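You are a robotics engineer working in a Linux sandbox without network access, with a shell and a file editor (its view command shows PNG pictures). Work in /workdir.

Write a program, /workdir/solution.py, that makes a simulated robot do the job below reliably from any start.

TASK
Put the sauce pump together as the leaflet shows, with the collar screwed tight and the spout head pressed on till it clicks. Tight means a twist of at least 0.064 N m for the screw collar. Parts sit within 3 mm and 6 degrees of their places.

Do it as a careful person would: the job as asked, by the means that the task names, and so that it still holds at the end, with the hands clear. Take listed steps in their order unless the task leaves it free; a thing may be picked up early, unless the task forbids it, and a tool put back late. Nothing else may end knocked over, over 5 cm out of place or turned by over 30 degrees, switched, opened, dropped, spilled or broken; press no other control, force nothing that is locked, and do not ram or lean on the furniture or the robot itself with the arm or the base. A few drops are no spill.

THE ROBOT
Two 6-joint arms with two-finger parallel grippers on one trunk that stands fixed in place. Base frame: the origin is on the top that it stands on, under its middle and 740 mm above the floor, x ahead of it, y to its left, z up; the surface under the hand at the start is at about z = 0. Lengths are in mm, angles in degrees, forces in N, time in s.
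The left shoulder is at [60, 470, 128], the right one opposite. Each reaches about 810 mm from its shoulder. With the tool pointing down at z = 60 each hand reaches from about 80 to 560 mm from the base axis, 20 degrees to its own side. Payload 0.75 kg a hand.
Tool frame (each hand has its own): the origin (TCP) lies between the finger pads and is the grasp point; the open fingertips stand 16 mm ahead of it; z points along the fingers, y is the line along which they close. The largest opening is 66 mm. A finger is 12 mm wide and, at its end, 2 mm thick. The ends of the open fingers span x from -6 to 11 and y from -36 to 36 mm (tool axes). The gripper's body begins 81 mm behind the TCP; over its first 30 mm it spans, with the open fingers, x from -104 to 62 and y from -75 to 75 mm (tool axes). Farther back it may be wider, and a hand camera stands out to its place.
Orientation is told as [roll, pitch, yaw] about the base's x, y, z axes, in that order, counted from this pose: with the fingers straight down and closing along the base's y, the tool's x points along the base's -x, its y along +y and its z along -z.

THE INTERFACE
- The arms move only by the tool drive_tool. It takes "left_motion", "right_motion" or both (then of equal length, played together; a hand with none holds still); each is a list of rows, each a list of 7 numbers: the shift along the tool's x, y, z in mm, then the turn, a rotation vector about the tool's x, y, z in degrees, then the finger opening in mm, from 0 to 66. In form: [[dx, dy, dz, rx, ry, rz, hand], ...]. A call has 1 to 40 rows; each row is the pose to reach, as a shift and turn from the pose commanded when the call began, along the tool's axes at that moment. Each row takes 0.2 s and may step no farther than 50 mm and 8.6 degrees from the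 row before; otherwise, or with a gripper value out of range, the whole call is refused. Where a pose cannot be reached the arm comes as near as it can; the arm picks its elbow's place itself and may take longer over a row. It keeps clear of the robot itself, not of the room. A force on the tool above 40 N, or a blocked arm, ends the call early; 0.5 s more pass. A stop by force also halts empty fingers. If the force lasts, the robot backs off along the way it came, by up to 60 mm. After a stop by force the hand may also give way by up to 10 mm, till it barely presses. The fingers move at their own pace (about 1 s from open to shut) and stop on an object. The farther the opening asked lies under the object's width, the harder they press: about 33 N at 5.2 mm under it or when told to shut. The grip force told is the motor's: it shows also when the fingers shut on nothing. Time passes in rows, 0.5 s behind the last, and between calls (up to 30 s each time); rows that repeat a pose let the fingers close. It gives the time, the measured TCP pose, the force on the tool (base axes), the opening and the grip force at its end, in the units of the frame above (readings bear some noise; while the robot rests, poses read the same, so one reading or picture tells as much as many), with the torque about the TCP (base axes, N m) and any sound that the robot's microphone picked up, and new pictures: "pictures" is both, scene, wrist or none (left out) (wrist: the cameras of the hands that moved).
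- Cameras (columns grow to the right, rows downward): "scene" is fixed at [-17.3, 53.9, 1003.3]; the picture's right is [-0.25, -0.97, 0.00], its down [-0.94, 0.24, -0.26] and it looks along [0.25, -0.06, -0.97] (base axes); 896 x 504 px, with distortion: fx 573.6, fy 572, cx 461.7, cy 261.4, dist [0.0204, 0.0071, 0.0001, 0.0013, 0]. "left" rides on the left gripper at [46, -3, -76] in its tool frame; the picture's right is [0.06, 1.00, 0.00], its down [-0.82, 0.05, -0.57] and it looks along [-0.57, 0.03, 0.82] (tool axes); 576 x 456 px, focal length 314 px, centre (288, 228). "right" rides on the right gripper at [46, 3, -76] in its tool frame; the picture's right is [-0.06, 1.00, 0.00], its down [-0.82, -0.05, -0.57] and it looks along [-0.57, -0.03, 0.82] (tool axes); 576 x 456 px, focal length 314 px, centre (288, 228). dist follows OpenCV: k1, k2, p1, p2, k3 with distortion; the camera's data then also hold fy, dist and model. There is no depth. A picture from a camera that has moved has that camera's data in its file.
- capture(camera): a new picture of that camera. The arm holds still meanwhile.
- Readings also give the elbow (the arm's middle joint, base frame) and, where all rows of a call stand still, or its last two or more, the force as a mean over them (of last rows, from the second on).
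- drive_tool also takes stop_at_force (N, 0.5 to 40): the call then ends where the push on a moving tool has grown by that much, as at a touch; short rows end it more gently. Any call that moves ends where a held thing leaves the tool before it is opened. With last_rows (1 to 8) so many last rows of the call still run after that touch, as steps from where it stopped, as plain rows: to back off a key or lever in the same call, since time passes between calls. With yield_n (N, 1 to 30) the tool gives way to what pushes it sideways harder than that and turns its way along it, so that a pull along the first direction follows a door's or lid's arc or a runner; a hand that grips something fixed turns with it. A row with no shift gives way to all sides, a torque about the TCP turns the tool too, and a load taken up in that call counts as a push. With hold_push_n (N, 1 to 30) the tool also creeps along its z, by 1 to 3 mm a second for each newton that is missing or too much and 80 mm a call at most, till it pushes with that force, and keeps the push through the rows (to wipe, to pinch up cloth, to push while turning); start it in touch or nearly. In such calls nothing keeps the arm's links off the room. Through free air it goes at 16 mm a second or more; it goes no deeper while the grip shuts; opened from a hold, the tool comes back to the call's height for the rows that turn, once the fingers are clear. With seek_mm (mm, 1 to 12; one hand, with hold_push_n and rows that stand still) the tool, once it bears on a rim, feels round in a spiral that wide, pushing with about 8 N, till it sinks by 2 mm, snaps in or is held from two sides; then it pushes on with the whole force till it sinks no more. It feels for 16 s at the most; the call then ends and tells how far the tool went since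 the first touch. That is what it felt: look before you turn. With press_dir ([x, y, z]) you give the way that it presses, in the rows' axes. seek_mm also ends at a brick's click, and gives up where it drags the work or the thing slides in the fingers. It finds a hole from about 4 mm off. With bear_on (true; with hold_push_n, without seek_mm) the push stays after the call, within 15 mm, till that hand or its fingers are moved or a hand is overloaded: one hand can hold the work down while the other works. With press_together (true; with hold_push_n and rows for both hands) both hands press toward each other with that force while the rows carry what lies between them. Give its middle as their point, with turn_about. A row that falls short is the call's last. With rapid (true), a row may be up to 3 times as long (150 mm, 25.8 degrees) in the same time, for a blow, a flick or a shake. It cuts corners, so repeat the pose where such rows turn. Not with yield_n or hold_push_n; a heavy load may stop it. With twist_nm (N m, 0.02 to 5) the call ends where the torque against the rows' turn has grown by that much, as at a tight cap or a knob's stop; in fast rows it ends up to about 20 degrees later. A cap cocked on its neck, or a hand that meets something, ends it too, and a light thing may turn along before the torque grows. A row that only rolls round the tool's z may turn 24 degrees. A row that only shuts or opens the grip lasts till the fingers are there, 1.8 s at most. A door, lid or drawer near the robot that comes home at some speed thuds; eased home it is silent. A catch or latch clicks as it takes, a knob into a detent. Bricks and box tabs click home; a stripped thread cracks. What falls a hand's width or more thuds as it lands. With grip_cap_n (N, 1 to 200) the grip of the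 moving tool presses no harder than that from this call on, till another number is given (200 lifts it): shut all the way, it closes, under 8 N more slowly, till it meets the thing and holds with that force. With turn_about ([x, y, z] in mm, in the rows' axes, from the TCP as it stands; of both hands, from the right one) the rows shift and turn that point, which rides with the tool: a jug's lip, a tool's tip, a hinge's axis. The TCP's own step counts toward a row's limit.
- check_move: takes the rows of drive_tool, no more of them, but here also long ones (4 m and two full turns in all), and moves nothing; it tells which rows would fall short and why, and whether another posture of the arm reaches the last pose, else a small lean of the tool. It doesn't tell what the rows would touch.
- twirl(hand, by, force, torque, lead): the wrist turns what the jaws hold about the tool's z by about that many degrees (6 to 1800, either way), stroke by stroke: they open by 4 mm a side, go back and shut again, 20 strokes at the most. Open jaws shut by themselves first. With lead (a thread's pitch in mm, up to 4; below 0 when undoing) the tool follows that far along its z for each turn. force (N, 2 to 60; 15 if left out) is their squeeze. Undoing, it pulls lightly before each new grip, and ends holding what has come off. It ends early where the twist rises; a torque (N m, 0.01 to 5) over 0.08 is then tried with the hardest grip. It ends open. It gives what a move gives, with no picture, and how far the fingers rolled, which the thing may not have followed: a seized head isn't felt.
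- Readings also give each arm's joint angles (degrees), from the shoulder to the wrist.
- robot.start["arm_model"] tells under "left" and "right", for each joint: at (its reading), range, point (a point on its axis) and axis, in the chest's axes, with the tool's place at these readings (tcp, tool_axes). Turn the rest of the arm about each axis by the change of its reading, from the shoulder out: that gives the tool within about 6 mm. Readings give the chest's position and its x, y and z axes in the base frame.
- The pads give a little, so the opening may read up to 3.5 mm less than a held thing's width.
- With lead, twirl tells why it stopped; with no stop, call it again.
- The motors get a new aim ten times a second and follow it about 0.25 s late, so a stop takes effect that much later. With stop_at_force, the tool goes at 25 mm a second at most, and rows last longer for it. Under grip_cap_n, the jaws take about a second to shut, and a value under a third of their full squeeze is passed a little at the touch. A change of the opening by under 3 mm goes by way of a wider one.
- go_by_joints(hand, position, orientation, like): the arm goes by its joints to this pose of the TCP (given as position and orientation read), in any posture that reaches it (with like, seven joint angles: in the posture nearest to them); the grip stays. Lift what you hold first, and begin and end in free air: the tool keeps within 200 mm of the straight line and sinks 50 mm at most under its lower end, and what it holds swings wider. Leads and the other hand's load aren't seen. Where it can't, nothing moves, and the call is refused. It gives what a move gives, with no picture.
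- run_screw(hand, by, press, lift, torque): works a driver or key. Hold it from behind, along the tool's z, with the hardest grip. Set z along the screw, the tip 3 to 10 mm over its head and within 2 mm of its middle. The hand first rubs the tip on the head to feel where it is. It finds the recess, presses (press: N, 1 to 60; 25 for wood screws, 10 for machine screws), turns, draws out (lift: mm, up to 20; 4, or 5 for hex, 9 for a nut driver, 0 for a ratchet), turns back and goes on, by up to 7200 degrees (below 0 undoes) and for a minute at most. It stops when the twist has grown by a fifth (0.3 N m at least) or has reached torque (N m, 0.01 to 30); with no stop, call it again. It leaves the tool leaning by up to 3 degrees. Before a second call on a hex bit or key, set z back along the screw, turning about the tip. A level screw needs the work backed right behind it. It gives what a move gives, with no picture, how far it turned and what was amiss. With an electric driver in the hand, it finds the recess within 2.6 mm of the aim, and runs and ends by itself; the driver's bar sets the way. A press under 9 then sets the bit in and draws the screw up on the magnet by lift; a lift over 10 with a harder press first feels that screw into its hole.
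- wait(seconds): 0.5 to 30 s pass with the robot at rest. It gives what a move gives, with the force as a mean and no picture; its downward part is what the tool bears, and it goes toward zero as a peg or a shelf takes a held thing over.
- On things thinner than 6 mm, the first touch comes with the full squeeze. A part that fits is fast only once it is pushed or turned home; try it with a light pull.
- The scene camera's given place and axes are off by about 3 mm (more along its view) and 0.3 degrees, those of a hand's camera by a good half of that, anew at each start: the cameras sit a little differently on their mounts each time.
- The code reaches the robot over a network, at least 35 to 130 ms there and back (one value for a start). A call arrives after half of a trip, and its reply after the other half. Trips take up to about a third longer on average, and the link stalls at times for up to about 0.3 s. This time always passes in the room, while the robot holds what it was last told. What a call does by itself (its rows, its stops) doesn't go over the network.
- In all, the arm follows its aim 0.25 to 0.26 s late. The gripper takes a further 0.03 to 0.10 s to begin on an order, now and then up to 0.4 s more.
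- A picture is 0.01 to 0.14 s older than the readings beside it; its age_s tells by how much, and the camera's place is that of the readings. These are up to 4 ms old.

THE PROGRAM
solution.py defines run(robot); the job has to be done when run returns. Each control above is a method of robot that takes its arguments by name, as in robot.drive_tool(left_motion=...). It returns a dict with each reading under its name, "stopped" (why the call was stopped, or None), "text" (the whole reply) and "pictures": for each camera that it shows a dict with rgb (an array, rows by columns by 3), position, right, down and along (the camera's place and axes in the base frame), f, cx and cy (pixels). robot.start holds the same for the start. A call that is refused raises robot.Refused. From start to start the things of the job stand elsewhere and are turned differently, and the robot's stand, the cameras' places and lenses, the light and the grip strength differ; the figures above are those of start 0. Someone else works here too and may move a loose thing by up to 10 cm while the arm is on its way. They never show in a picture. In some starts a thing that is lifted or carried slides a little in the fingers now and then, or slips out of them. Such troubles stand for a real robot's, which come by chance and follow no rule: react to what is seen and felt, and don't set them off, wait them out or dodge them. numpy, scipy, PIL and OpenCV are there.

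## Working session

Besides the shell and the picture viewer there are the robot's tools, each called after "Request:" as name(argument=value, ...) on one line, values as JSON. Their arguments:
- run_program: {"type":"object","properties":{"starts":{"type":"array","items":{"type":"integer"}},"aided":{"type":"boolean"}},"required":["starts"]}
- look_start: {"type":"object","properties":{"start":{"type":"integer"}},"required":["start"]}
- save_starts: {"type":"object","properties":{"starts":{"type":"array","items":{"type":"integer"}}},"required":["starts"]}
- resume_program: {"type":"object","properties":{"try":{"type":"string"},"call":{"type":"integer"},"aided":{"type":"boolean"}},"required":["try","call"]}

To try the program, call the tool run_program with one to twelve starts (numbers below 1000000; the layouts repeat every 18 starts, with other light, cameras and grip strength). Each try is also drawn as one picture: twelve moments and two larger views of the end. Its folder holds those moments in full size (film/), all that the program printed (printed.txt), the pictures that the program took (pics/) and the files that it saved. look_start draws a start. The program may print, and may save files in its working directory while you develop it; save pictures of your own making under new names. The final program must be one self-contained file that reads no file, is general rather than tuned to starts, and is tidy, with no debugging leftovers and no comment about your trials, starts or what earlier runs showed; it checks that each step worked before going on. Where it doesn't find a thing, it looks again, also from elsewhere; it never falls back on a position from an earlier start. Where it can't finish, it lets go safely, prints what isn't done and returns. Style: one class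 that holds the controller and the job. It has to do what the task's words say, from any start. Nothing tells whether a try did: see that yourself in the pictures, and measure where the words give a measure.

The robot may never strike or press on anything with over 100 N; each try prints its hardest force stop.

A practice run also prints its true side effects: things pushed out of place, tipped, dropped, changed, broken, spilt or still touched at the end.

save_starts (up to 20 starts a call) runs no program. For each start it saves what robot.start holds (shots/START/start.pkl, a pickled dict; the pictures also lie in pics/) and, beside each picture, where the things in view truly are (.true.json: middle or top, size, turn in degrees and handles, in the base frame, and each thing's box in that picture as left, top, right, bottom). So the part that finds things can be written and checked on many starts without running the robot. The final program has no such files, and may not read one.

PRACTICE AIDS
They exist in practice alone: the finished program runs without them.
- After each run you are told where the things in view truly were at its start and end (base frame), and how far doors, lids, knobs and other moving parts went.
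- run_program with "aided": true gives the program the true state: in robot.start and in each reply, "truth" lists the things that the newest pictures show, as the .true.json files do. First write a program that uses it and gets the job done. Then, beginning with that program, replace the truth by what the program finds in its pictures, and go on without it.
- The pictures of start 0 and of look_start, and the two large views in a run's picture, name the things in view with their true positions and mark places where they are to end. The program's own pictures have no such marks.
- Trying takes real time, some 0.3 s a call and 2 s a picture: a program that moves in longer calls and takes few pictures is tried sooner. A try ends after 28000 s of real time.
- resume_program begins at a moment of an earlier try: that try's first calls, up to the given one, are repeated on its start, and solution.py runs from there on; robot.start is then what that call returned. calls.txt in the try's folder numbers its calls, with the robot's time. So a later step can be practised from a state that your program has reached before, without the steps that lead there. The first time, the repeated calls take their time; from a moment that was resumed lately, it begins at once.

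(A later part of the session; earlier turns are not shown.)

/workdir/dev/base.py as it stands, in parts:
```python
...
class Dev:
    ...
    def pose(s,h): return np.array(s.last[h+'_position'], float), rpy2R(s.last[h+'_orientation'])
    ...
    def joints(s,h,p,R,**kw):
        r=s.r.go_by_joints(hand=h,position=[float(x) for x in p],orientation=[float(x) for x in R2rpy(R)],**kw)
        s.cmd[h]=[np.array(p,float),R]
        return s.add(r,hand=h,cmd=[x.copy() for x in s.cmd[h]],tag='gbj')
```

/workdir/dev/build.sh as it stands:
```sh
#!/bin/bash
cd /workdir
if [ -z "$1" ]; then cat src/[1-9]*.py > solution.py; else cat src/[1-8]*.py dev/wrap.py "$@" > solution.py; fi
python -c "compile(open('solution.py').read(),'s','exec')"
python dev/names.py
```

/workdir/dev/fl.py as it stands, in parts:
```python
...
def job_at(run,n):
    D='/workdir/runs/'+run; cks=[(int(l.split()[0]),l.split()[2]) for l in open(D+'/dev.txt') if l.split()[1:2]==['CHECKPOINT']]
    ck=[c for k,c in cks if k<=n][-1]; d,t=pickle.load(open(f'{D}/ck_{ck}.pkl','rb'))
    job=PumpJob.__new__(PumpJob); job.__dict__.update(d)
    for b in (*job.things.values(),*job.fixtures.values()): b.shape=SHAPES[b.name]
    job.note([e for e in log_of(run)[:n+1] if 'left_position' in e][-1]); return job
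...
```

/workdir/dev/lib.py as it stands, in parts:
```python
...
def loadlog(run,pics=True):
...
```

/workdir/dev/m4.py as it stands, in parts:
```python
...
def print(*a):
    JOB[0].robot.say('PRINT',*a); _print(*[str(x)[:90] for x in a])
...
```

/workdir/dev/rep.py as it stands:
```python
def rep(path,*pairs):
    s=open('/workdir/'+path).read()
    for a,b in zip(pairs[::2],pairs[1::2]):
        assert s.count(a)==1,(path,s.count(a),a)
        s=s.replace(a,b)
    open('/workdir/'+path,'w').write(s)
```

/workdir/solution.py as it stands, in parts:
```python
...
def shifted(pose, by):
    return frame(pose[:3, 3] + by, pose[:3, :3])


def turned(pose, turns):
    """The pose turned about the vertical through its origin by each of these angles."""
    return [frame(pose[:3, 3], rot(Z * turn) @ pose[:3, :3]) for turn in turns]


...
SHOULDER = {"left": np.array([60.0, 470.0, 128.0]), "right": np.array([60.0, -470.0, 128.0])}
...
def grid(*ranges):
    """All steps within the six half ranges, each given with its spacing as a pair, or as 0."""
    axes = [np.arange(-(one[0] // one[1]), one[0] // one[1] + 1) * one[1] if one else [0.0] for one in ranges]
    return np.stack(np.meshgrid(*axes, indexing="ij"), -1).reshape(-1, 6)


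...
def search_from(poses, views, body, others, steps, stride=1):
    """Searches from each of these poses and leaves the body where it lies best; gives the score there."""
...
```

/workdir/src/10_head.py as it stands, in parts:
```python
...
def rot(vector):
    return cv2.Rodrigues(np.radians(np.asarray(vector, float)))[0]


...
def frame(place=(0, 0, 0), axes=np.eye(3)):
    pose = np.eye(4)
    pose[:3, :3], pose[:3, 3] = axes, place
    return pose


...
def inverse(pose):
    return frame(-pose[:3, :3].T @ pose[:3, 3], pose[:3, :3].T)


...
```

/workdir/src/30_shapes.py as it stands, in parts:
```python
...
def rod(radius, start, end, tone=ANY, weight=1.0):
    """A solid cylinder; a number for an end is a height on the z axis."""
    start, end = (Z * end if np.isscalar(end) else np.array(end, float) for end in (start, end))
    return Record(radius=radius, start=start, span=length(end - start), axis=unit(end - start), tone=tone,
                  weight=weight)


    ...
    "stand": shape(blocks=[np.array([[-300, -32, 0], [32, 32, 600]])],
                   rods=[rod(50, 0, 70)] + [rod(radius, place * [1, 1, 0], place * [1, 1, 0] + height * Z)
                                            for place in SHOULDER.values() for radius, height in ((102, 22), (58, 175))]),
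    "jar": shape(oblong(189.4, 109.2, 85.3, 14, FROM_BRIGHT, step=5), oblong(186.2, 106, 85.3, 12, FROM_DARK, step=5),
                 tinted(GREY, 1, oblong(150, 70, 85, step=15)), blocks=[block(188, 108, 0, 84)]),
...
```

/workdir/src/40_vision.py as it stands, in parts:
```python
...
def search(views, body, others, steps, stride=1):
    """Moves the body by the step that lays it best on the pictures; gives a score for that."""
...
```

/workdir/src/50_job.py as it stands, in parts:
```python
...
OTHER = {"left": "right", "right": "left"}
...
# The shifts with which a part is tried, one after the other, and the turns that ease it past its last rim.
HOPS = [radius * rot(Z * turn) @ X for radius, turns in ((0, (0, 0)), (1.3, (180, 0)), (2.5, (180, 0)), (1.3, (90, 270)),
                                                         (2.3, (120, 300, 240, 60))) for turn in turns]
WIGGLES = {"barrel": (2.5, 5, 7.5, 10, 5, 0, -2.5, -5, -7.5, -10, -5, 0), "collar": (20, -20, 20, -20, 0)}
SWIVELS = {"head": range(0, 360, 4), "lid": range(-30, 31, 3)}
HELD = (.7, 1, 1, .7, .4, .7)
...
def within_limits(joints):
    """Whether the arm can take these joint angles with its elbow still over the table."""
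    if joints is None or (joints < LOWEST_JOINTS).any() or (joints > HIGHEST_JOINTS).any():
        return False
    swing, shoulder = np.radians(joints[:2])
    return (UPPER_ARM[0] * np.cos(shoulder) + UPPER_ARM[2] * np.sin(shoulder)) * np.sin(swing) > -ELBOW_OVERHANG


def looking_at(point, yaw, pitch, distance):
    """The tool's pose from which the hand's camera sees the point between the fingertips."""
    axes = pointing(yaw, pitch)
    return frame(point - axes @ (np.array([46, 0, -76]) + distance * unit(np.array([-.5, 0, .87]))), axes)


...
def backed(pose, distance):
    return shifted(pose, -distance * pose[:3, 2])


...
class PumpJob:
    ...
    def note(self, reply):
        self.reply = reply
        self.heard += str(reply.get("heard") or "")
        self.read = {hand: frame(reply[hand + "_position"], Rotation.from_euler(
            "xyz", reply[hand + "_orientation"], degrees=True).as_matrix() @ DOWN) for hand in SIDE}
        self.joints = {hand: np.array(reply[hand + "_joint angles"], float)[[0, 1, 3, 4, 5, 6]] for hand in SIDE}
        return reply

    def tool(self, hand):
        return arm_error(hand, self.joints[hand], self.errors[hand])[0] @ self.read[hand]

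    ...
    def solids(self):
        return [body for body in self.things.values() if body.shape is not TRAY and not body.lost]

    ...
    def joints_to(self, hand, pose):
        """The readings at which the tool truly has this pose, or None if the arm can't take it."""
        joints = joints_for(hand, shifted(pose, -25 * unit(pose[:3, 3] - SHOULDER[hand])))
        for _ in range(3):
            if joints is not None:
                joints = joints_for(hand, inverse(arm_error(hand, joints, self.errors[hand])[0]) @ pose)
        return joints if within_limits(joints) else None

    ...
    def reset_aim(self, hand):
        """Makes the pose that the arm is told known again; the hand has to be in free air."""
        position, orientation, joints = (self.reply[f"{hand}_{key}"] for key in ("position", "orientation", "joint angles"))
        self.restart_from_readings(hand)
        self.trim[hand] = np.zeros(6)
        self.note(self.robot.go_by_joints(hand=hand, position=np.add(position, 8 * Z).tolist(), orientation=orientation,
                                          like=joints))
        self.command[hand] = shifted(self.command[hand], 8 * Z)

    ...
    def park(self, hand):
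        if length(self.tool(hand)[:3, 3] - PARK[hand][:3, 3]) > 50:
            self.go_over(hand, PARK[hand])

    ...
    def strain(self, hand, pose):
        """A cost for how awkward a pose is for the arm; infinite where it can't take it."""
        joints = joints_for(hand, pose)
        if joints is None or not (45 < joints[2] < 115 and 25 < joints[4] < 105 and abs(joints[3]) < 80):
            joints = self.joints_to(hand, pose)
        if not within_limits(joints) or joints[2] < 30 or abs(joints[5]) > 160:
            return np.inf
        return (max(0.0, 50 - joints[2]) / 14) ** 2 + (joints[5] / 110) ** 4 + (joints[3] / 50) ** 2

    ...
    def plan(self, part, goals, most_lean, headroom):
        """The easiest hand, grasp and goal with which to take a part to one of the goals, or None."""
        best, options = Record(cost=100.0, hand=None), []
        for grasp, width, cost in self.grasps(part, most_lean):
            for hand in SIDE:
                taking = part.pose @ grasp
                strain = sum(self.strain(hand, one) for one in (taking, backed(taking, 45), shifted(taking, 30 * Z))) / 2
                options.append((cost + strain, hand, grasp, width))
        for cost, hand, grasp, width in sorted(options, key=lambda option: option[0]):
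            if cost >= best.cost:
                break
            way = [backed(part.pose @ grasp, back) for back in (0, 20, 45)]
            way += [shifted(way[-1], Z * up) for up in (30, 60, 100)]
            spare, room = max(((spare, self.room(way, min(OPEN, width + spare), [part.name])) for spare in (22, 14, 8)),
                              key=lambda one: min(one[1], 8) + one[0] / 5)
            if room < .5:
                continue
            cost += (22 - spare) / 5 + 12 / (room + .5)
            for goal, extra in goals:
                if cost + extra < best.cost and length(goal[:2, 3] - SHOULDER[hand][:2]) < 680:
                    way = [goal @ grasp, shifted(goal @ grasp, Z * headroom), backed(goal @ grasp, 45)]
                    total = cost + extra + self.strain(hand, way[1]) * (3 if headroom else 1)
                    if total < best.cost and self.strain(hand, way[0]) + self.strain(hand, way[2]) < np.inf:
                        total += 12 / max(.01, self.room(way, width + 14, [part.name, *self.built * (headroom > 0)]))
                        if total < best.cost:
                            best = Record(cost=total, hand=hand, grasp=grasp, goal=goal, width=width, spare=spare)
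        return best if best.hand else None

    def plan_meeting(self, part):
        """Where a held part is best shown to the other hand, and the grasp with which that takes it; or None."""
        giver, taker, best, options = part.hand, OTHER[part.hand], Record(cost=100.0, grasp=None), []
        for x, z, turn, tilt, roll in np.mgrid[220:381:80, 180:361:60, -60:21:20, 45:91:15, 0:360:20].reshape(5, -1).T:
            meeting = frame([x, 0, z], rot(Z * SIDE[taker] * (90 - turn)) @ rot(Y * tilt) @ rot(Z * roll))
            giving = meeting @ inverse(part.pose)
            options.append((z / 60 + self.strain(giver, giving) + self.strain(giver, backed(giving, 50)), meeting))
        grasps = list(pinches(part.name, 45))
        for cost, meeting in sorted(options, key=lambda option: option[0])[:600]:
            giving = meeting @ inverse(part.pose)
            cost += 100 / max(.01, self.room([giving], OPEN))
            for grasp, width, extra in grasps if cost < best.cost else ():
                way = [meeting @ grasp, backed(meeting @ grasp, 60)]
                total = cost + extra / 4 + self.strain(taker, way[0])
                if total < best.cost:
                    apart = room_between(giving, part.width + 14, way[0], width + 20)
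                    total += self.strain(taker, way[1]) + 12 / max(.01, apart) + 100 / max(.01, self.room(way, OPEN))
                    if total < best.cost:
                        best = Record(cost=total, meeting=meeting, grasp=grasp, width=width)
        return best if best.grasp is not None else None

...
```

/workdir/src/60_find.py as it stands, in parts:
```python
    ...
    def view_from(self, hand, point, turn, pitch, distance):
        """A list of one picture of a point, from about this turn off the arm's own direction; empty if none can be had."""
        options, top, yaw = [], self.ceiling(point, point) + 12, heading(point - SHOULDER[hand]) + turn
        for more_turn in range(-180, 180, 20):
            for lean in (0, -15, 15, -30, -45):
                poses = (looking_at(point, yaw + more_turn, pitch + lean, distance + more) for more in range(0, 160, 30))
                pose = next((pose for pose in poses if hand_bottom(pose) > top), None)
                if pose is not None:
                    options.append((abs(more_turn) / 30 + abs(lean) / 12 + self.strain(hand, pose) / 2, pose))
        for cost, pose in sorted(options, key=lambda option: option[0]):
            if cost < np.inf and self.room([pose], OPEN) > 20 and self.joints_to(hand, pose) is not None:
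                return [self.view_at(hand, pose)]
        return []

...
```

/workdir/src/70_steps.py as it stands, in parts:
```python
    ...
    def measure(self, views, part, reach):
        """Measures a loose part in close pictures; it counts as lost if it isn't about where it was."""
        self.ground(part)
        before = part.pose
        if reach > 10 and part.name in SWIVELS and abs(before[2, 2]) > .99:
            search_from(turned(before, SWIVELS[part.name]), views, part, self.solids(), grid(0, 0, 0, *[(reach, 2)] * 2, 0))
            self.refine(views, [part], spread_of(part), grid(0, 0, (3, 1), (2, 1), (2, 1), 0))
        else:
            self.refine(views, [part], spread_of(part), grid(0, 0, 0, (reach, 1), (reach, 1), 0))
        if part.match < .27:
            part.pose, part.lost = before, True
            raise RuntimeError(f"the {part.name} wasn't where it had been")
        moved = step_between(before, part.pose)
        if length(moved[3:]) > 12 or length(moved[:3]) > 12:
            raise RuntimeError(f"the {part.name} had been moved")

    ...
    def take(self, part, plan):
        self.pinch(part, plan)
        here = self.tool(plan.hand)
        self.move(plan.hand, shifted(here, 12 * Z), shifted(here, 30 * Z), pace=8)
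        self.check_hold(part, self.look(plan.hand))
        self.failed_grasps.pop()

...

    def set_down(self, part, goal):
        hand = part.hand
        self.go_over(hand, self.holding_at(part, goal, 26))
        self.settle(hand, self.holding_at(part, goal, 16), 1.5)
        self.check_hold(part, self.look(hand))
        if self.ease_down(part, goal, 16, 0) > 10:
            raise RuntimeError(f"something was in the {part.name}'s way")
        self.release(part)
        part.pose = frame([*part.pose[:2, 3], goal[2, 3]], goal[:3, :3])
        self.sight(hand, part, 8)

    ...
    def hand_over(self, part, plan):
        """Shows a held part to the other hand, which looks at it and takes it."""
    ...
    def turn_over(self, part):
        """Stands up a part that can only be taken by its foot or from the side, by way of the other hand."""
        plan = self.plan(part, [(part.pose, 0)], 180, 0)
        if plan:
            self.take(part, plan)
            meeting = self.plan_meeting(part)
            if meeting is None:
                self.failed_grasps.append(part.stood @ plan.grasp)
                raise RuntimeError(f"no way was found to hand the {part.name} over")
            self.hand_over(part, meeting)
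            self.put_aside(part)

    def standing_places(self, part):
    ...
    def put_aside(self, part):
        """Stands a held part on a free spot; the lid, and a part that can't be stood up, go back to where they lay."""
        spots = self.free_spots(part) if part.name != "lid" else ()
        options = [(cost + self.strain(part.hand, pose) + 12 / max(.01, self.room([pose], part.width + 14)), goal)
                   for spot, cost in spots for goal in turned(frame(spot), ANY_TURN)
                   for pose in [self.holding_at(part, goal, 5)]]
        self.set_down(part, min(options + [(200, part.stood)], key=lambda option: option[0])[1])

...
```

```bash
cd /workdir && grep -E "barrel" runs/031_start28/dev.txt | awk '$1>158 && $1<262' | cut -c1-220 | head -30; grep -h "pinch barrel gap" runs/02[6-9]*/dev.txt runs/03*/dev.txt | awk '{print $5}' | sort | uniq -c
```

```text
160 scan barrel 3 t0 [445  48  50] y-0 t0 m0.60 s404 | barrel:[445.0, 54.0, 51.0] z[0.0, 102.0] yaw102.0 tilt0
160 plan barrel left 1.8 22 [ 45.5   37.34  58.07   5.67  72.51 -14.8 ] [244. 105.  25.] t0.2
164   measure barrel by [-0.   0.  -0.  -1.2  1.4  1. ] m0.53 s345 at [444.1  49.7   1. ] yaw-0 tilt0.0  barrel:[445.0, 54.0, 51.0] z[0.0, 102.0] yaw102.0 tilt0
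164 plan barrel left 1.7 22 [46.39 36.58 59.21  2.88 71.77 -1.34] [244. 105.  25.] t0.2
166   measure barrel by [-0.  -0.   0.  -0.   0.2  1. ] m0.54 s140 at [444.1  49.9   1. ] yaw12 tilt0.0  barrel:[445.0, 54.0, 51.0] z[0.0, 102.0] yaw102.0 tilt0
169   measure barrel by [-0.   0.  -0.  -0.3  0.1  1.2] m0.51 s144 at [443.8  50.    1.2] yaw12 tilt0.0  barrel:[445.0, 54.0, 51.0] z[0.0, 102.0] yaw102.0 tilt0
173   measure barrel by [-0.   0.  -0.   0.1  0.   1. ] m0.52 s146 at [443.9  50.    1. ] yaw12 tilt0.0  barrel:[445.0, 54.0, 51.0] z[0.0, 102.0] yaw102.0 tilt0
174 pinch barrel gap 30.7
176   check_hold barrel by [ 0.2 -0.3 -0.1 -0.3 -0.4 -0.6] m0.53 s111 at [438.4  50.5  25.3] yaw12 tilt0.8 in [ 26.2  -0.4 101.1] barrel:[440.0, 54.0, 75.0] z[23.0, 126.0] yaw114.0 tilt1
176   check_hold barrel by [ 0.2 -0.3 -0.1 -0.3 -0.4 -0.6] m0.53 s111 at [438.4  50.5  25.3] yaw12 tilt0.8 in [ 26.2  -0.4 101.1] barrel:[440.0, 54.0, 75.0] z[23.0, 126.0] yaw114.0 tilt1
179   check_hold barrel by [ 0.1 -0.  -0.1 -0.  -0.1 -0.2] m0.61 s111 at [258.8  85.5 126.8] yaw7 tilt0.4 in [ 26.2  -0.5 100.9] barrel:[260.0, 89.0, 176.0] z[125.0, 228.0] yaw109.0 tilt0
181   check_hold barrel by [-0.   0.1  0.   0.1  0.1  0.2] m0.58 s111 at [243.4 106.1 119.3] yaw7 tilt0.1 in [ 26.3  -0.4 101.1] barrel:[244.0, 109.0, 169.0] z[118.0, 220.0] yaw109.0 tilt0
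224 ease barrel TOUCH h16.8 off [-0.2 -0.2] [0.5 0.5] last [-1.   0.2] Fz 2 2 -2 0 1 2 1 1 -0 1 1 1 1 1 1 0 1 1 2 1 0 1 2 1 1 2 1 2 1 1 2 1 2 1 3 2 1 2 8
236 wiggle barrel from 16.8 to 16.8 turn 0.2 F[ 1.6 -1.3  8.9] gap30.4
238   check_hold barrel by [-0.   0.6  0.   1.  -0.1 -0.4] m0.59 s67 at [243.9 105.8  51.8] yaw7 tilt0.7 in [ 27.3  -0.5 100.7] barrel:[245.0, 109.0, 102.0] z[50.0, 153.0] yaw110.0 tilt1
246 ease barrel TOUCH h16.9 off [0.1 0.2] [0.4 0.2] last [-0.1  0.4] Fz -0 1 1 1 2 0 5 9
258 wiggle barrel from 16.9 to 16.9 turn -0.2 F[-1.2  2.1  8.1] gap30.4
260   check_hold barrel by [ 0.   0.5  0.   0.8 -0.  -0.3] m0.60 s67 at [242.4 104.8  49.1] yaw7 tilt0.3 in [ 28.1  -0.5 100.4] barrel:[243.0, 108.0, 99.0] z[48.0, 150.0] yaw110.0 tilt0
      6 30.6
     14 30.7
     10 30.8
      1 30.9
      4 31.0
      8 31.2
      9 31.3
      9 31.4
      6 31.5
      2 31.6
      3 31.7
```

```bash
cd /workdir && for s in 5 16; do echo == $s; grep -E "sight_pump|is_seated|check_hold head" runs/031_start$s/dev.txt | awk '$1>600' | cut -c1-200 | head -30; done
```

```text
== 5
601   check_hold head by [-0.  -0.5  0.  -0.4  0.1  0.2] m0.49 s57 at [289.5  90.1 190.6] yaw-84 tilt0.8 in [-1.9  0.1 31.9] head:[294.0, 68.0, 207.0] z[190.0, 224.0] yaw1.0 tilt0
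601   check_hold head by [-0.  -0.5  0.  -0.4  0.1  0.2] m0.49 s57 at [289.5  90.1 190.6] yaw-84 tilt0.8 in [-1.9  0.1 31.9] head:[294.0, 68.0, 207.0] z[190.0, 224.0] yaw1.0 tilt0
601   sight_pump lid by [-0.1  0.  -0.  -0.1 -0.  -0.1] m0.71 s239 at [289.1  91.9  77.3] yaw6 tilt0.1  lid:[293.0, 97.0, 92.0] z[77.0, 106.0] yaw6.0 tilt0
601   sight_pump barrel by [-0.   0.1  0.   0.6  0.4 -0. ] m0.65 s101 at [289.3  91.6  24.2] yaw6 tilt0.1  barrel:[293.0, 97.0, 75.0] z[24.0, 126.0] yaw2.0 tilt0
601   sight_pump plunger by [-0.  -0.  -0.  -0.2  0.  -0. ] m0.45 s22 at [289.5  91.6  88.3] yaw-54 tilt0.0  plunger:[293.0, 96.0, 131.0] z[88.0, 174.0] yaw-154.0 tilt0
632   sight_pump lid by [-0.1  0.1 -0.   0.4 -0.1 -0.3] m0.69 s369 at [289.4  91.8  76.9] yaw6 tilt0.3  lid:[293.0, 97.0, 92.0] z[77.0, 106.0] yaw6.0 tilt0
632   sight_pump barrel by [ 0.  -0.2 -0.  -0.5  0.3  0. ] m0.58 s102 at [289.4  91.9  23.9] yaw6 tilt0.2  barrel:[293.0, 97.0, 75.0] z[24.0, 126.0] yaw3.0 tilt0
632   sight_pump plunger by [-0.  -0.  -0.  -0.2  0.1 -0. ] m0.63 s18 at [289.8  91.7  87.9] yaw-54 tilt0.0  plunger:[293.0, 97.0, 131.0] z[88.0, 174.0] yaw-154.0 tilt0
632   is_seated head by [ 0.6 -0.1 -1.7  0.3 -0.3 -1.4] m0.58 s282 at [290.1  91.4 159.9] yaw-90 tilt0.6  head:[293.0, 69.0, 176.0] z[158.0, 193.0] yaw0.0 tilt1
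638   sight_pump lid by [-0.1  0.  -0.  -0.3  0.1  0. ] m0.69 s370 at [289.1  92.   76.9] yaw6 tilt0.4  lid:[293.0, 97.0, 92.0] z[77.0, 106.0] yaw6.0 tilt0
638   sight_pump barrel by [ 0.1 -0.   0.   0.1  0.1  0. ] m0.59 s102 at [288.9  92.2  23.9] yaw6 tilt0.1  barrel:[293.0, 97.0, 75.0] z[24.0, 126.0] yaw3.0 tilt0
638   sight_pump plunger by [ 0.  -0.  -0.  -0.1 -0.1 -0. ] m0.64 s21 at [289.5  91.9  87.9] yaw-54 tilt0.0  plunger:[293.0, 97.0, 131.0] z[88.0, 174.0] yaw-154.0 tilt0
638   is_seated head by [ 0.5 -0.  -1.6  0.3 -0.3 -1.3] m0.59 s283 at [289.8  91.5 159.9] yaw-90 tilt0.5  head:[293.0, 69.0, 176.0] z[158.0, 193.0] yaw0.0 tilt1
657   sight_pump lid by [ 0.   0.  -0.   0.2 -0.2  0. ] m0.68 s369 at [289.3  91.8  77. ] yaw6 tilt0.4  lid:[293.0, 97.0, 92.0] z[77.0, 106.0] yaw6.0 tilt0
657   sight_pump barrel by [ 0.  -0.  -0.   0.1  0.   0. ] m0.60 s103 at [289.2  91.9  24. ] yaw6 tilt0.0  barrel:[293.0, 97.0, 75.0] z[24.0, 126.0] yaw3.0 tilt0
657   sight_pump plunger by [ 0.  -0.1  0.  -1.1 -0.1 -0. ] m0.59 s22 at [288.7  91.6  88. ] yaw-54 tilt0.1  plunger:[292.0, 96.0, 131.0] z[88.0, 174.0] yaw-148.0 tilt0
657   is_seated head by [ 0.  -0.   0.6  0.3 -0.4 -1.2] m0.59 s286 at [288.8  91.1 160.1] yaw-84 tilt0.0  head:[295.0, 69.0, 176.0] z[159.0, 193.0] yaw7.0 tilt1
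== 16
605   sight_pump lid by [-0.1  0.1 -0.7  0.1 -0.1 -0.2] m0.66 s338 at [285.5 116.5  77.4] yaw88 tilt0.2  lid:[282.0, 118.0, 92.0] z[77.0, 106.0] yaw-92.0 tilt0
605   sight_pump barrel by [-0.1 -0.1  0.  -0.2  0.4 -0. ] m0.51 s106 at [285.7 116.3  24.4] yaw178 tilt0.1  barrel:[282.0, 118.0, 75.0] z[24.0, 126.0] yaw85.0 tilt0
605   sight_pump plunger by [ 0.2 -0.   0.   0.  -0.2  0.1] m0.57 s112 at [285.7 116.   88.5] yaw57 tilt0.2  plunger:[283.0, 117.0, 131.0] z[88.0, 174.0] yaw120.0 tilt0
605   is_seated collar by [ 0.3 -0.3 -0.  -0.1 -0.1 -0.9] m0.41 s208 at [285.5 116.2 113.6] yaw27 tilt0.4  collar:[282.0, 118.0, 122.0] z[113.0, 130.0] yaw32.0 tilt0
617   check_hold head by [ 0.3  0.5  0.   0.6  0.  -0.5] m0.61 s84 at [433.7  61.9  29.6] yaw-150 tilt0.8 in [ 4.2  0.  31. ] head:[408.0, 49.0, 45.0] z[29.0, 62.0] yaw-60.0 tilt0
620   check_hold head by [ 0.1 -1.6 -0.8 -0.6 -0.1  0.6] m0.39 s83 at [302.9  97.3 197.4] yaw178 tilt1.6 in [ 4.6 -0.1 31.6] head:[273.0, 97.0, 212.0] z[194.0, 230.0] yaw-85.0 tilt3
620   check_hold head by [ 0.1 -1.6 -0.8 -0.6 -0.1  0.6] m0.39 s83 at [302.9  97.3 197.4] yaw178 tilt1.6 in [ 4.6 -0.1 31.6] head:[273.0, 97.0, 212.0] z[194.0, 230.0] yaw-85.0 tilt3
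620   check_hold head by [ 0.5 -0.2 -0.6 -0.3  0.3  0.2] m0.31 s95 at [301.1  99.9 195.5] yaw179 tilt13.8 in [ 7.7  0.3 33.4] head:[273.0, 97.0, 212.0] z[194.0, 230.0] yaw-85.0 tilt3
620   sight_pump lid by [ 0.  -0.1 -0.1 -0.1  0.3 -0. ] m0.68 s83 at [285.3 116.8  77.4] yaw88 tilt0.3  lid:[282.0, 118.0, 92.0] z[77.0, 106.0] yaw-92.0 tilt0
620   sight_pump barrel by [-0.  -0.  -0.  -0.1  0.   0. ] m0.55 s24 at [285.2 116.8  24.4] yaw178 tilt0.0  barrel:[282.0, 118.0, 75.0] z[24.0, 126.0] yaw85.0 tilt0
620   sight_pump plunger by [ 0.1  0.2  0.  -0.3  0.3  0. ] m0.51 s32 at [285.  116.3  88.4] yaw57 tilt0.3  plunger:[283.0, 117.0, 131.0] z[88.0, 174.0] yaw120.0 tilt0
622   check_hold head by [ 0.1 -0.2 -0.7 -0.1  0.   0.1] m0.38 s82 at [286.1 115.9 191.3] yaw178 tilt0.4 in [ 4.5 -0.1 31.7] head:[256.0, 115.0, 206.0] z[189.0, 224.0] yaw-86.0 tilt1
622   check_hold head by [ 0.2 -0.1 -0.7 -0.  -0.   0.9] m0.38 s82 at [286.1 116.  191.5] yaw178 tilt0.3 in [ 4.6 -0.1 31.5] head:[256.0, 115.0, 206.0] z[189.0, 224.0] yaw-86.0 tilt1
622   check_hold head by [-0.5 -1.7 -1.  -0.1 -0.4 -0.3] m0.31 s92 at [281.8 120.2 193. ] yaw179 tilt14.2 in [10.7 -0.5 30.1] head:[256.0, 115.0, 206.0] z[189.0, 224.0] yaw-86.0 tilt1
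622   sight_pump lid by [-0.1 -0.1  0.  -0.1  0.1 -0. ] m0.71 s218 at [285.2 116.9  77.3] yaw88 tilt0.4  lid:[282.0, 118.0, 92.0] z[77.0, 106.0] yaw-92.0 tilt0
622   sight_pump barrel by [ 0.   0.1  0.   0.2 -0.1  0. ] m0.62 s72 at [285.1 116.9  24.4] yaw178 tilt0.1  barrel:[282.0, 118.0, 75.0] z[24.0, 126.0] yaw85.0 tilt0
622   sight_pump plunger by [ 0.2  0.4  0.  -0.3  0.3  0. ] m0.54 s42 at [284.7 116.5  88.3] yaw57 tilt0.4  plunger:[283.0, 117.0, 131.0] z[88.0, 174.0] yaw120.0 tilt0
648   sight_pump lid by [ 0.1  0.2  0.1  0.5 -0.4 -0. ] m0.65 s325 at [285.7 116.5  77.3] yaw88 tilt0.3  lid:[282.0, 118.0, 92.0] z[77.0, 106.0] yaw-92.0 tilt0
648   sight_pump barrel by [-0.  0.  0.  0.  0.  0.] m0.50 s96 at [285.9 116.4  24.4] yaw178 tilt0.0  barrel:[282.0, 118.0, 75.0] z[24.0, 126.0] yaw85.0 tilt0
648   sight_pump plunger by [-0.  -0.  -0.  -0.1  0.3 -0. ] m0.58 s15 at [285.9 116.1  88.3] yaw57 tilt0.0  plunger:[283.0, 117.0, 131.0] z[88.0, 174.0] yaw120.0 tilt0
648   is_seated head by [-0.4 -0.5  1.9  0.3 -0.8 -1.8] m0.56 s281 at [286.2 115.3 159.8] yaw-177 tilt0.7  head:[255.0, 116.0, 176.0] z[159.0, 193.0] yaw-87.0 tilt1
654   sight_pump lid by [-0.   0.1 -0.1 -0.1 -0.2  0.1] m0.67 s323 at [285.6 116.3  77.4] yaw88 tilt0.2  lid:[282.0, 118.0, 92.0] z[77.0, 106.0] yaw-92.0 tilt0
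654   sight_pump barrel by [-0.   0.   0.   0.1 -0.   0. ] m0.52 s95 at [286.  116.2  24.5] yaw178 tilt0.0  barrel:[282.0, 118.0, 75.0] z[24.0, 126.0] yaw85.0 tilt0
654   sight_pump plunger by [-0.  -0.   0.  -0.2  0.  -0. ] m0.52 s15 at [285.8 116.   88.4] yaw57 tilt0.0  plunger:[283.0, 117.0, 131.0] z[88.0, 174.0] yaw120.0 tilt0
654   is_seated head by [-0.3 -0.6  2.   0.3 -0.8 -1.8] m0.56 s282 at [286.1 115.2 160. ] yaw-177 tilt0.7  head:[255.0, 116.0, 176.0] z[159.0, 193.0] yaw-87.0 tilt1
670   sight_pump lid by [0.  0.  0.  0.  0.1 0.1] m0.66 s326 at [285.7 116.5  77.5] yaw88 tilt0.2  lid:[282.0, 118.0, 92.0] z[77.0, 106.0] yaw-92.0 tilt0
670   sight_pump barrel by [-0.1 -0.1 -0.  -0.   0.   0. ] m0.52 s96 at [286.1 116.4  24.5] yaw178 tilt0.1  barrel:[283.0, 118.0, 75.0] z[24.0, 126.0] yaw85.0 tilt0
670   sight_pump plunger by [-0.   0.  -0.   0.2  0.4 -0. ] m0.54 s13 at [286.1 116.4  88.5] yaw57 tilt0.0  plunger:[283.0, 118.0, 131.0] z[88.0, 174.0] yaw115.0 tilt0
670   is_seated head by [-0.6 -0.7  0.3  0.3 -0.5 -0.8] m0.58 s280 at [286.4 116.  160. ] yaw178 tilt0.9  head:[255.0, 119.0, 176.0] z[159.0, 193.0] yaw-92.0 tilt1
```

```bash
cd /workdir && cat > /tmp/a.py <<'E'
import glob,re
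for f in sorted(glob.glob('/workdir/runs/02[5-9]*/dev.txt')+glob.glob('/workdir/runs/03*/dev.txt')):
    L=open(f).read().split('\n'); out=[]
    for i,l in enumerate(L):
        if ' pinch barrel gap' in l:
            b=[x for x in L[:i] if 'measure barrel' in x][-1]; a=[x for x in L[i:i+4] if 'check_hold barrel' in x]
            m=re.search(r'yaw(-?[\d.]+) tilt(\d+)$',b)
            if a and m and int(m[2])<5:
                n=re.search(r'yaw(-?[\d.]+) tilt(\d+)$',a[0])
                out.append((l.split()[-1],round((float(n[1])-float(m[1])+180)%360-180)))
    w=[re.search(r'wiggle barrel from ([\d.]+) to (-?[\d.]+) turn (\S+)',l).groups()[1:] for l in L if 'wiggle barrel' in l]
    if out: print(f.split('/')[3],out,w[:3])
E
python /tmp/a.py | cut -c1-170
```

```text
Traceback (most recent call last):
  File "/tmp/a.py", line 6, in <module>
    b=[x for x in L[:i] if 'measure barrel' in x][-1]; a=[x for x in L[i:i+4] if 'check_hold barrel' in x]
      ~~~~~~~~~~~~~~~~~~~~~~~~~~~~~~~~~~~~~~~~~~~^^^^
IndexError: list index out of range
```

```bash
cd /workdir && sed -i "s/b=\[x for x in L\[:i\] if 'measure barrel' in x\]\[-1\]/b=(['']+[x for x in L[:i] if 'measure barrel' in x or 'sight barrel' in x])[-1]/" /tmp/a.py && python /tmp/a.py | cut -c1-170
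```

```text
025_start0 [('31.2', 0), ('31.0', 0)] []
025_start1 [('31.5', -1), ('30.9', 0)] []
025_start2 [('30.8', 0), ('31.5', 0)] []
025_start4 [('31.2', 0)] []
025_start5 [('30.7', -1), ('31.5', 1)] []
025_start6 [('31.0', 0), ('31.3', -1)] []
025_start7 [('31.0', 0), ('31.4', 0)] []
025_start8 [('30.8', -1), ('31.5', 0)] []
025_start9 [('31.4', -1)] []
027_start0 [('31.2', 0), ('30.8', -2)] []
027_start11 [('30.7', 0), ('31.5', 0)] []
027_start12 [('31.2', 1), ('30.6', 1)] []
027_start15 [('30.6', 2), ('30.6', 0)] []
027_start16 [('31.4', 0), ('30.7', 0)] []
027_start17 [('31.4', 0), ('30.6', 0)] []
027_start6 [('31.3', 0), ('31.3', 0), ('31.3', 0)] []
027_start9 [('30.7', -1)] []
028_start12 [('31.2', 0), ('30.6', 0)] []
028_start16 [('31.4', -1), ('30.7', -1)] []
028_start6 [('31.0', 0), ('31.3', 0)] []
029_start11 [('30.7', 0)] []
029_start13 [('30.8', 0)] []
030_start1 [('31.5', 0), ('31.5', 0)] []
030_start10 [('31.4', 0)] []
030_start13 [('30.8', 0)] []
030_start15 [('31.2', 0)] []
030_start2 [('30.8', 0), ('30.8', 0)] []
030_start20 [('31.0', 0), ('31.4', 0)] []
030_start3 [('31.5', 0)] []
030_start4 [('31.2', 0)] []
030_start5 [('30.7', -2), ('31.5', 0), ('30.7', 0)] []
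030_start8 [('30.9', 0), ('30.8', 0)] []
030_start9 [('30.7', -1)] []
031_start0 [('31.2', 0), ('30.8', 0)] []
031_start12 [('31.2', 0), ('30.6', 0)] []
031_start14 [('31.6', 0), ('31.6', 0)] []
031_start16 [('31.7', 0), ('31.7', 0)] []
031_start17 [('31.4', 0), ('31.4', 0)] []
031_start2 [('30.8', 0), ('30.8', 0)] []
031_start28 [('31.3', -1), ('30.7', 12), ('31.3', 0)] [('16.8', '0.2'), ('16.9', '-0.2'), ('16.9', '0.1')]
031_start31 [('30.7', -1), ('31.3', 0)] []
031_start4 [('31.2', 0)] []
031_start5 [('30.7', -1), ('31.5', 0)] []
031_start7 [('31.0', 0), ('30.7', 0)] []
031_start9 [('30.7', -1)] []
```

```bash
cd /workdir && export OMP_NUM_THREADS=1 && cat > /tmp/e.py <<'E'
exec(open('/workdir/dev/rep.py').read())
rep('src/50_job.py','''        if not within_limits(joints) or joints[2] < 30 or abs(joints[5]) > 160:
''','''        if not within_limits(joints) or joints[2] < 30 or joints[4] < 14 or abs(joints[5]) > 160:
''','''backed(meeting @ grasp, 60)]''','''backed(meeting @ grasp, 70)]''',
'''WIGGLES = {"barrel": (2.5, 5, 7.5, 10, 5, 0, -2.5, -5, -7.5, -10, -5, 0), "collar": (20, -20, 20, -20, 0)}''',
'''WIGGLES = {"barrel": (3, 6, 9, 12, 15, 8, 0, -3, -6, -9, -12, -15, -8, 0), "collar": (20, -20, 20, -20, 0)}''')
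rep('src/70_steps.py','''            self.take(part, plan)
            meeting = self.plan_meeting(part)
            if meeting is None:
                self.failed_grasps.append(part.stood @ plan.grasp)
                raise RuntimeError(f"no way was found to hand the {part.name} over")
            self.hand_over(part, meeting)
            self.put_aside(part)
''','''            self.take(part, plan)
            self.failed_grasps.append(part.stood @ plan.grasp)
            meeting = self.plan_meeting(part)
            if meeting is None:
                raise RuntimeError(f"no way was found to hand the {part.name} over")
            self.hand_over(part, meeting)
            self.put_aside(part)
''')
E
python /tmp/e.py; cat > /tmp/a.py <<'E'
exec(open('/workdir/dev/fl.py').read())
np.set_printoptions(precision=1,suppress=True,linewidth=200)
job=job_at('031_start4',645)
h=job.things['head']; h.hand='right'; h.width=25.3; h.lost=False
W=frame([98.8,-49,63.5],rot(Z*-106)@rot(X*180)); 
h.pose=inverse(job.tool('right'))@W; print(h.pose.round(1))
t=time.time(); r=job.plan_meeting(h); print(time.time()-t, r and (r.cost,r.meeting[:3,3]))
for b in (0,22,30,70,80): print(b,job.joints_to('left',backed(r.meeting@r.grasp,b)))
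print(job.joints_to('right',r.meeting@inverse(h.pose)))
E
python /tmp/a.py
```

```text
[[ 0.2  0.7 -0.7  6.3]
 [-1.   0.3  0.  -0.1]
 [ 0.2  0.7  0.7  2.1]
 [ 0.   0.   0.   1. ]]
51.16701602935791 (np.float64(9.906718598446227), array([300.,   0., 360.]))
0 [50.7 -0.9 81.6 34.4 51.6 47.6]
22 [49.1 -3.7 82.6 34.9 54.  47.2]
30 [48.5 -4.7 82.9 35.1 54.9 47.1]
70 [45.  -9.2 83.7 36.3 59.9 46.4]
80 [ 44.  -10.2  83.7  36.7  61.2  46.2]
[ 62.6  -4.3  96.5  14.3  14.4 -19.6]
```

```bash
cd /workdir && export OMP_NUM_THREADS=1 && cat dev/calls.py | head -20; python dev/calls.py 031_start0 256 263 | cut -c1-220; grep -E "^(29[5-9]|30[0-6]) (PRINT|FORCED|  >>)" runs/031_start31/dev.txt | cut -c1-260;  python dev/calls.py 031_start31 298 305 | cut -c1-220
```

```text
import sys
exec(open('/workdir/dev/lib.py').read())
L=loadlog(sys.argv[1],False); a,b=int(sys.argv[2]),int(sys.argv[3])
for e in L[a:b+1]:
    if e['call']=='capture': continue
    h='left' if 'left_motion' in e['kw'] or e['kw'].get('hand')=='left' else 'right'
    m=e['kw'].get(h+'_motion')
    print(e['n'],h[0],len(m) if m else e['call'],np.array(m[-1]).round(1) if m else '',e[h+'_position'],np.array(e[h+'_joint angles'])[[0,1,3,4,5,6]],e[h+'_ft_force'],e[h+'_finger_gap'],e.get('heard') or '',e.get('stopped') or '')
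256 l 8 [-1.3 -0.5 11.4 -0.5  1.2  0.2 66. ] [375.4, 78.2, 169.8] [50.  33.1 52.7  2.9 97.1  9.3] [-0.1, -0.1, 2.4] 66.0  
257 l 8 [-0.1  1.7 -0.4 -0.2  0.1 -0.3 66. ] [378.1, 79.2, 169.5] [49.8 33.5 52.1  2.8 97.4  9.3] [1.3, -1.8, 3.2] 66.0  
258 l 1 [ 0.  0.  0.  0.  0.  0. 66.] [378.0, 79.2, 169.2] [49.8 33.5 52.1  2.8 97.4  9.4] [3.0, -0.7, 3.5] 66.0  
259 l 15 [ -26.8 -228.8   97.5    2.4  -15.8   35.1   46.6] [239.9, -107.2, 61.5] [72.1 48.6 46.2  2.  73.3 -3.9] [-0.1, -0.1, -2.2] 46.9  
260 l go_by_joints  [238.8, -104.2, 60.1] [72.1 48.8 46.   2.  74.5 -3.9] [-3.6, 14.1, -1.2] 46.9  
261 l 4 [ -7.5   0.3 -37.1  -0.   -0.7   0.1  46.6] [238.5, -103.5, 85.4] [72.1 48.6 41.4  2.  79.6 -4. ] [0.4, -1.7, -2.9] 46.9  
262 l go_by_joints  [237.5, -100.5, 83.8] [72.  49.  40.8  2.  81.  -4. ] [-4.6, 13.9, -2.0] 46.9  
263 l 13 [-10.7  -2.5  -0.6  -4.8  -5.  -29.8  46.6] [238.8, -110.7, 70.2] [74.2 49.9 42.1 -4.  76.5 29.2] [5.0, -17.4, 0.0] 46.9  
302 PRINT Setback: it found no way there; nothing moved.
298 r 15 [ -49.  -113.     7.5   -9.4   -0.5  -48.8   66. ] [222.7, -50.4, 218.3] [68.1 11.5 77.4  1.5 82.  -1.3] [3.8, 10.3, 3.1] 66.0  
299 r 1 [ 0.  0.  0.  0.  0.  0. 66.] [222.6, -50.5, 218.4] [68.1 11.5 77.5  1.5 82.  -1.3] [2.5, 9.6, 4.0] 66.0  
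300 r 15 [ -53.6 -113.5   10.3   -9.     0.1  -49.7   66. ] [347.6, -42.1, 221.9] [ 51.9  32.5  44.3  10.9  99.9 -65.9] [-8.3, -10.0, -6.2] 66.0  
301 r 1 [ 0.  0.  0.  0.  0.  0. 66.] [347.6, -42.0, 222.0] [ 51.9  32.5  44.3  10.9  99.9 -65.9] [-8.3, -10.4, -5.2] 66.0  
302 l 32 [ -59.3 -426.2  221.6   17.9   -6.   130.2    0. ] [375.2, 15.9, 149.1] [ 50.4  40.1  45.3  13.3  90.8 -80.4] [6.6, -1.3, 2.7] 22.9  
303 l 1 [ -2.3   1.4 -11.3  -1.4  -0.2   0.3   0. ] [374.1, 16.0, 146.0] [ 50.6  40.1  45.9  13.2  90.5 -80.3] [4.4, 1.4, -4.9] 22.9  
304 l 1 [0. 0. 0. 0. 0. 0. 0.] [374.1, 15.9, 146.2] [ 50.6  40.1  45.9  13.2  90.4 -80.3] [5.3, 1.3, -4.4] 22.9  
305 l 4 [ -8.4  -0.3 -21.6   0.7   0.2   0.1   0. ] [375.1, 20.4, 170.7] [ 50.4  40.9  39.5  12.7  96.5 -78.1] [-10.1, 20.4, -17.0] 22.9  
```

```bash
cd /workdir && export OMP_NUM_THREADS=1 && cat > /tmp/a.py <<'E'
exec(open('/workdir/dev/lib.py').read())
L=loadlog('031_start0',False)
for n in (258,259,260): print(L[n]['right_position'], L[n]['text'][:0], [l for l in L[n]['text'].split('\n') if not l.startswith(('left','right','time_s','chest'))])
E
python /tmp/a.py | cut -c1-600; grep -E "^(25[0-9]|26[0-9]) " runs/031_start0/dev.txt | grep -v find_lean | cut -c1-200 | head
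```

```text
[299.0, -438.1, 259.7]  []
[299.0, -438.1, 259.7]  []
[299.0, -438.1, 259.7]  []
250 ease ball HOME h99.9 off [-0.1  0.3] [0.1 0.3] last [-0.1 -0.1] Fz 3 2 2 4 2
252   >> drive_tool heard: thud
258   sight_pump lid by [-0.   0.1  0.2  0.  -0.1  0.1] m0.67 s99 at [344.1 107.   77.6] yaw-49 tilt0.3  lid:[348.0, 107.0, 92.0] z[77.0, 106.0] yaw-49.0 tilt0
258   sight_pump barrel by [-0.1 -0.   0.  -0.1 -0.1  0. ] m0.64 s71 at [344.3 106.8  24.6] yaw-49 tilt0.1  barrel:[348.0, 107.0, 75.0] z[24.0, 126.0] yaw134.0 tilt0
258 peek 3 wall 33 flange 75 glint 144 ring 44 core 13
258 DONE ball:[348.0, 107.0, 36.0] z[23.0, 50.0] yaw44.0 tilt122 thud
258 CHECKPOINT ball
258 plan spring left 2.1 22 [71.72 51.59 45.73  2.5  68.82 -3.95] [344. 107. 116.] t0.4
258 plan spring left 2.1 22 [71.72 51.59 45.73  2.5  68.82 -3.95] [344. 107. 116.] t0.4
260 PRINT Setback: the arm fell short.
```

```bash
cd /workdir && export OMP_NUM_THREADS=1 && cat > /tmp/e.py <<'E'
exec(open('/workdir/dev/rep.py').read())
rep('src/30_shapes.py','''                   rods=[rod(50, 0, 70)] + [rod(radius, place * [1, 1, 0], place * [1, 1, 0] + height * Z)
                                            for place in SHOULDER.values() for radius, height in ((102, 22), (58, 175))]),
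''','''                   rods=[rod(50, 0, 70),
                         *(rod(radius, place * [1, 1, 0], place * [1, 1, 0] + height * Z)
                           for place in SHOULDER.values() for radius, height in ((102, 22), (58, 175)))]),
''')
rep('src/50_job.py','''HOPS = [radius * rot(Z * turn) @ X for radius, turns in ((0, (0, 0)), (1.3, (180, 0)), (2.5, (180, 0)), (1.3, (90, 270)),
                                                         (2.3, (120, 300, 240, 60))) for turn in turns]
''','''HOPS = [radius * rot(Z * turn) @ X
        for radius, turns in ((0, (0, 0)), (1.3, (180, 0)), (2.5, (180, 0)), (1.3, (90, 270)), (2.3, (120, 300, 240, 60)))
        for turn in turns]
'''.replace('''(1.3, (90, 270)), (2.3, (120, 300, 240, 60)))''','''(1.3, (90, 270)),
                              (2.3, (120, 300, 240, 60)))'''),
'''        position, orientation, joints = (self.reply[f"{hand}_{key}"] for key in ("position", "orientation", "joint angles"))
''','''        place, orientation, joints = (self.reply[f"{hand}_{key}"] for key in ("position", "orientation", "joint angles"))
'''.replace('''place, orientation, joints''','''place, turn, joints'''),
'''        self.note(self.robot.go_by_joints(hand=hand, position=np.add(position, 8 * Z).tolist(), orientation=orientation,
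                                          like=joints))
''','''        above = np.add(place, 8 * Z).tolist()
        self.note(self.robot.go_by_joints(hand=hand, position=above, orientation=turn, like=joints))
''',
'''                strain = sum(self.strain(hand, one) for one in (taking, backed(taking, 45), shifted(taking, 30 * Z))) / 2
                options.append((cost + strain, hand, grasp, width))
''','''                strain = sum(self.strain(hand, one) for one in (taking, backed(taking, 45), shifted(taking, 30 * Z)))
                options.append((cost + strain / 2, hand, grasp, width))
''')
rep('src/60_find.py','''        """A list of one picture of a point, from about this turn off the arm's own direction; empty if none can be had."""
''','''        """A list of one picture of a point, from about this turn off the arm's own direction, or an empty list."""
''','''                poses = (looking_at(point, yaw + more_turn, pitch + lean, distance + more) for more in range(0, 160, 30))
''','''                poses = (looking_at(point, yaw + more_turn, pitch + lean, distance + up) for up in range(0, 160, 30))
''')
rep('src/70_steps.py','''            search_from(turned(before, SWIVELS[part.name]), views, part, self.solids(), grid(0, 0, 0, *[(reach, 2)] * 2, 0))
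''','''            poses = turned(before, SWIVELS[part.name])
            search_from(poses, views, part, self.solids(), grid(0, 0, 0, (reach, 2), (reach, 2), 0))
''','''    def set_down(self, part, goal):
        hand = part.hand
''','''    def set_down(self, part, goal):
        hand = part.hand
        self.park(OTHER[hand])
''')
E
python /tmp/e.py; bash dev/build.sh; awk 'length>120{print FILENAME": "FNR": "length}' solution.py; grep -n "open(\|pickle\|truth\|import " solution.py; wc solution.py; (time python dev/plans.py 50) 2>&1 | tail -24 | cut -c1-200
```

```text
7:from types import SimpleNamespace as Record
9:import cv2
10:import numpy as np
11:from scipy.spatial.transform import Rotation
  1883  12347 100595 solution.py
0 lid:l0 bar:r0 > bar:l0 bal:r1 > bal:l0 spr:l2 plu:r1 > plu:l0 col:l1 hea:r1 > hea:l1
1 lid:l0 bar:r5 > bar:l0 bal:r4 spr:r4 > spr:l0 plu:l0 col:r4 > col:l1 hea:r4 > hea:l1
2 lid:l0 bar:r1 > bar:l0 bal:r2 spr:r5 plu:r2 > plu:l0 col:r2 > col:l1 hea:r3 > hea:l1
3 lid:l0 bar:l0 bal:r2 spr:l2 plu:r5 > plu:l1 col:r10 > col:l5 hea:l0
4 lid:l1 bar:l1 bal:l2 spr:l2 plu:r1 > plu:l0 col:l4 > col:l0 hea:r1 > hea:l2
5 lid:l0 bar:r2 > bar:l0 bal:r2 > bal:l1 spr:r2 > spr:l1 plu:l1 col:r2 > col:l1 hea:l6
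6 lid:l0 bar:r1 > bar:l0 bal:r1 > bal:l0 spr:l1 plu:l1 col:l1 hea:r1 > hea:l2
7 lid:l0 bar:r1 > bar:l0 bal:l3 spr:r2 > spr:l1 plu:l0 col:r2 > col:l1 hea:r2 > hea:l1
8 lid:l0 bar:r1 > bar:l0 bal:l1 spr:l1 plu:r1 > plu:l0 col:r1 > col:l0 hea:r1 > hea:l1
9 lid:l0 bar:r4 bal:r3 spr:r2 plu:r3 col:r7 > col:l4 hea:r4
10 lid:l0 bar:l2 bal:l1 spr:r2 > spr:l1 plu:r2 > plu:l1 col:r3 > col:l1 hea:r2 > hea:l1
11 lid:l0 bar:r4 bal:r2 spr:r6 plu:l2 col:r3 > col:l1 hea:r4 > hea:l1
12 lid:l2 bar:r5 > bar:l1 bal:l1 spr:r7 plu:l2 col:r5 > col:l1 hea:l3
13 lid:l0 bar:l1 bal:l4 spr:l5 plu:l0 col:r6 > col:l1 hea:r21 [meet 10 [380.   0. 240.] [ 55.   8.  95.  10.  15. -27.] [ 33.  34.  60.  69.  86. -30.]] > hea:l4
14 lid:l0 bar:l2 bal:l5 spr:r3 > spr:l1 plu:r2 > plu:l0 col:r3 > col:l1 hea:r3 > hea:l1
15 lid:l1 bar:r6 > bar:l0 bal:r2 spr:l2 plu:r4 > plu:l0 col:l7 > col:l1 hea:r5 > hea:l1
16 lid:l0 bar:r1 > bar:l0 bal:l3 spr:l2 plu:r3 > plu:l0 col:r1 > col:l1 hea:l0
17 lid:l0 bar:r5 > bar:l1 bal:l13 spr:l3 plu:l0 col:r4 > col:l1 hea:r4 > hea:l1

real	2m56.326s
user	5m21.961s
sys	0m0.109s
```

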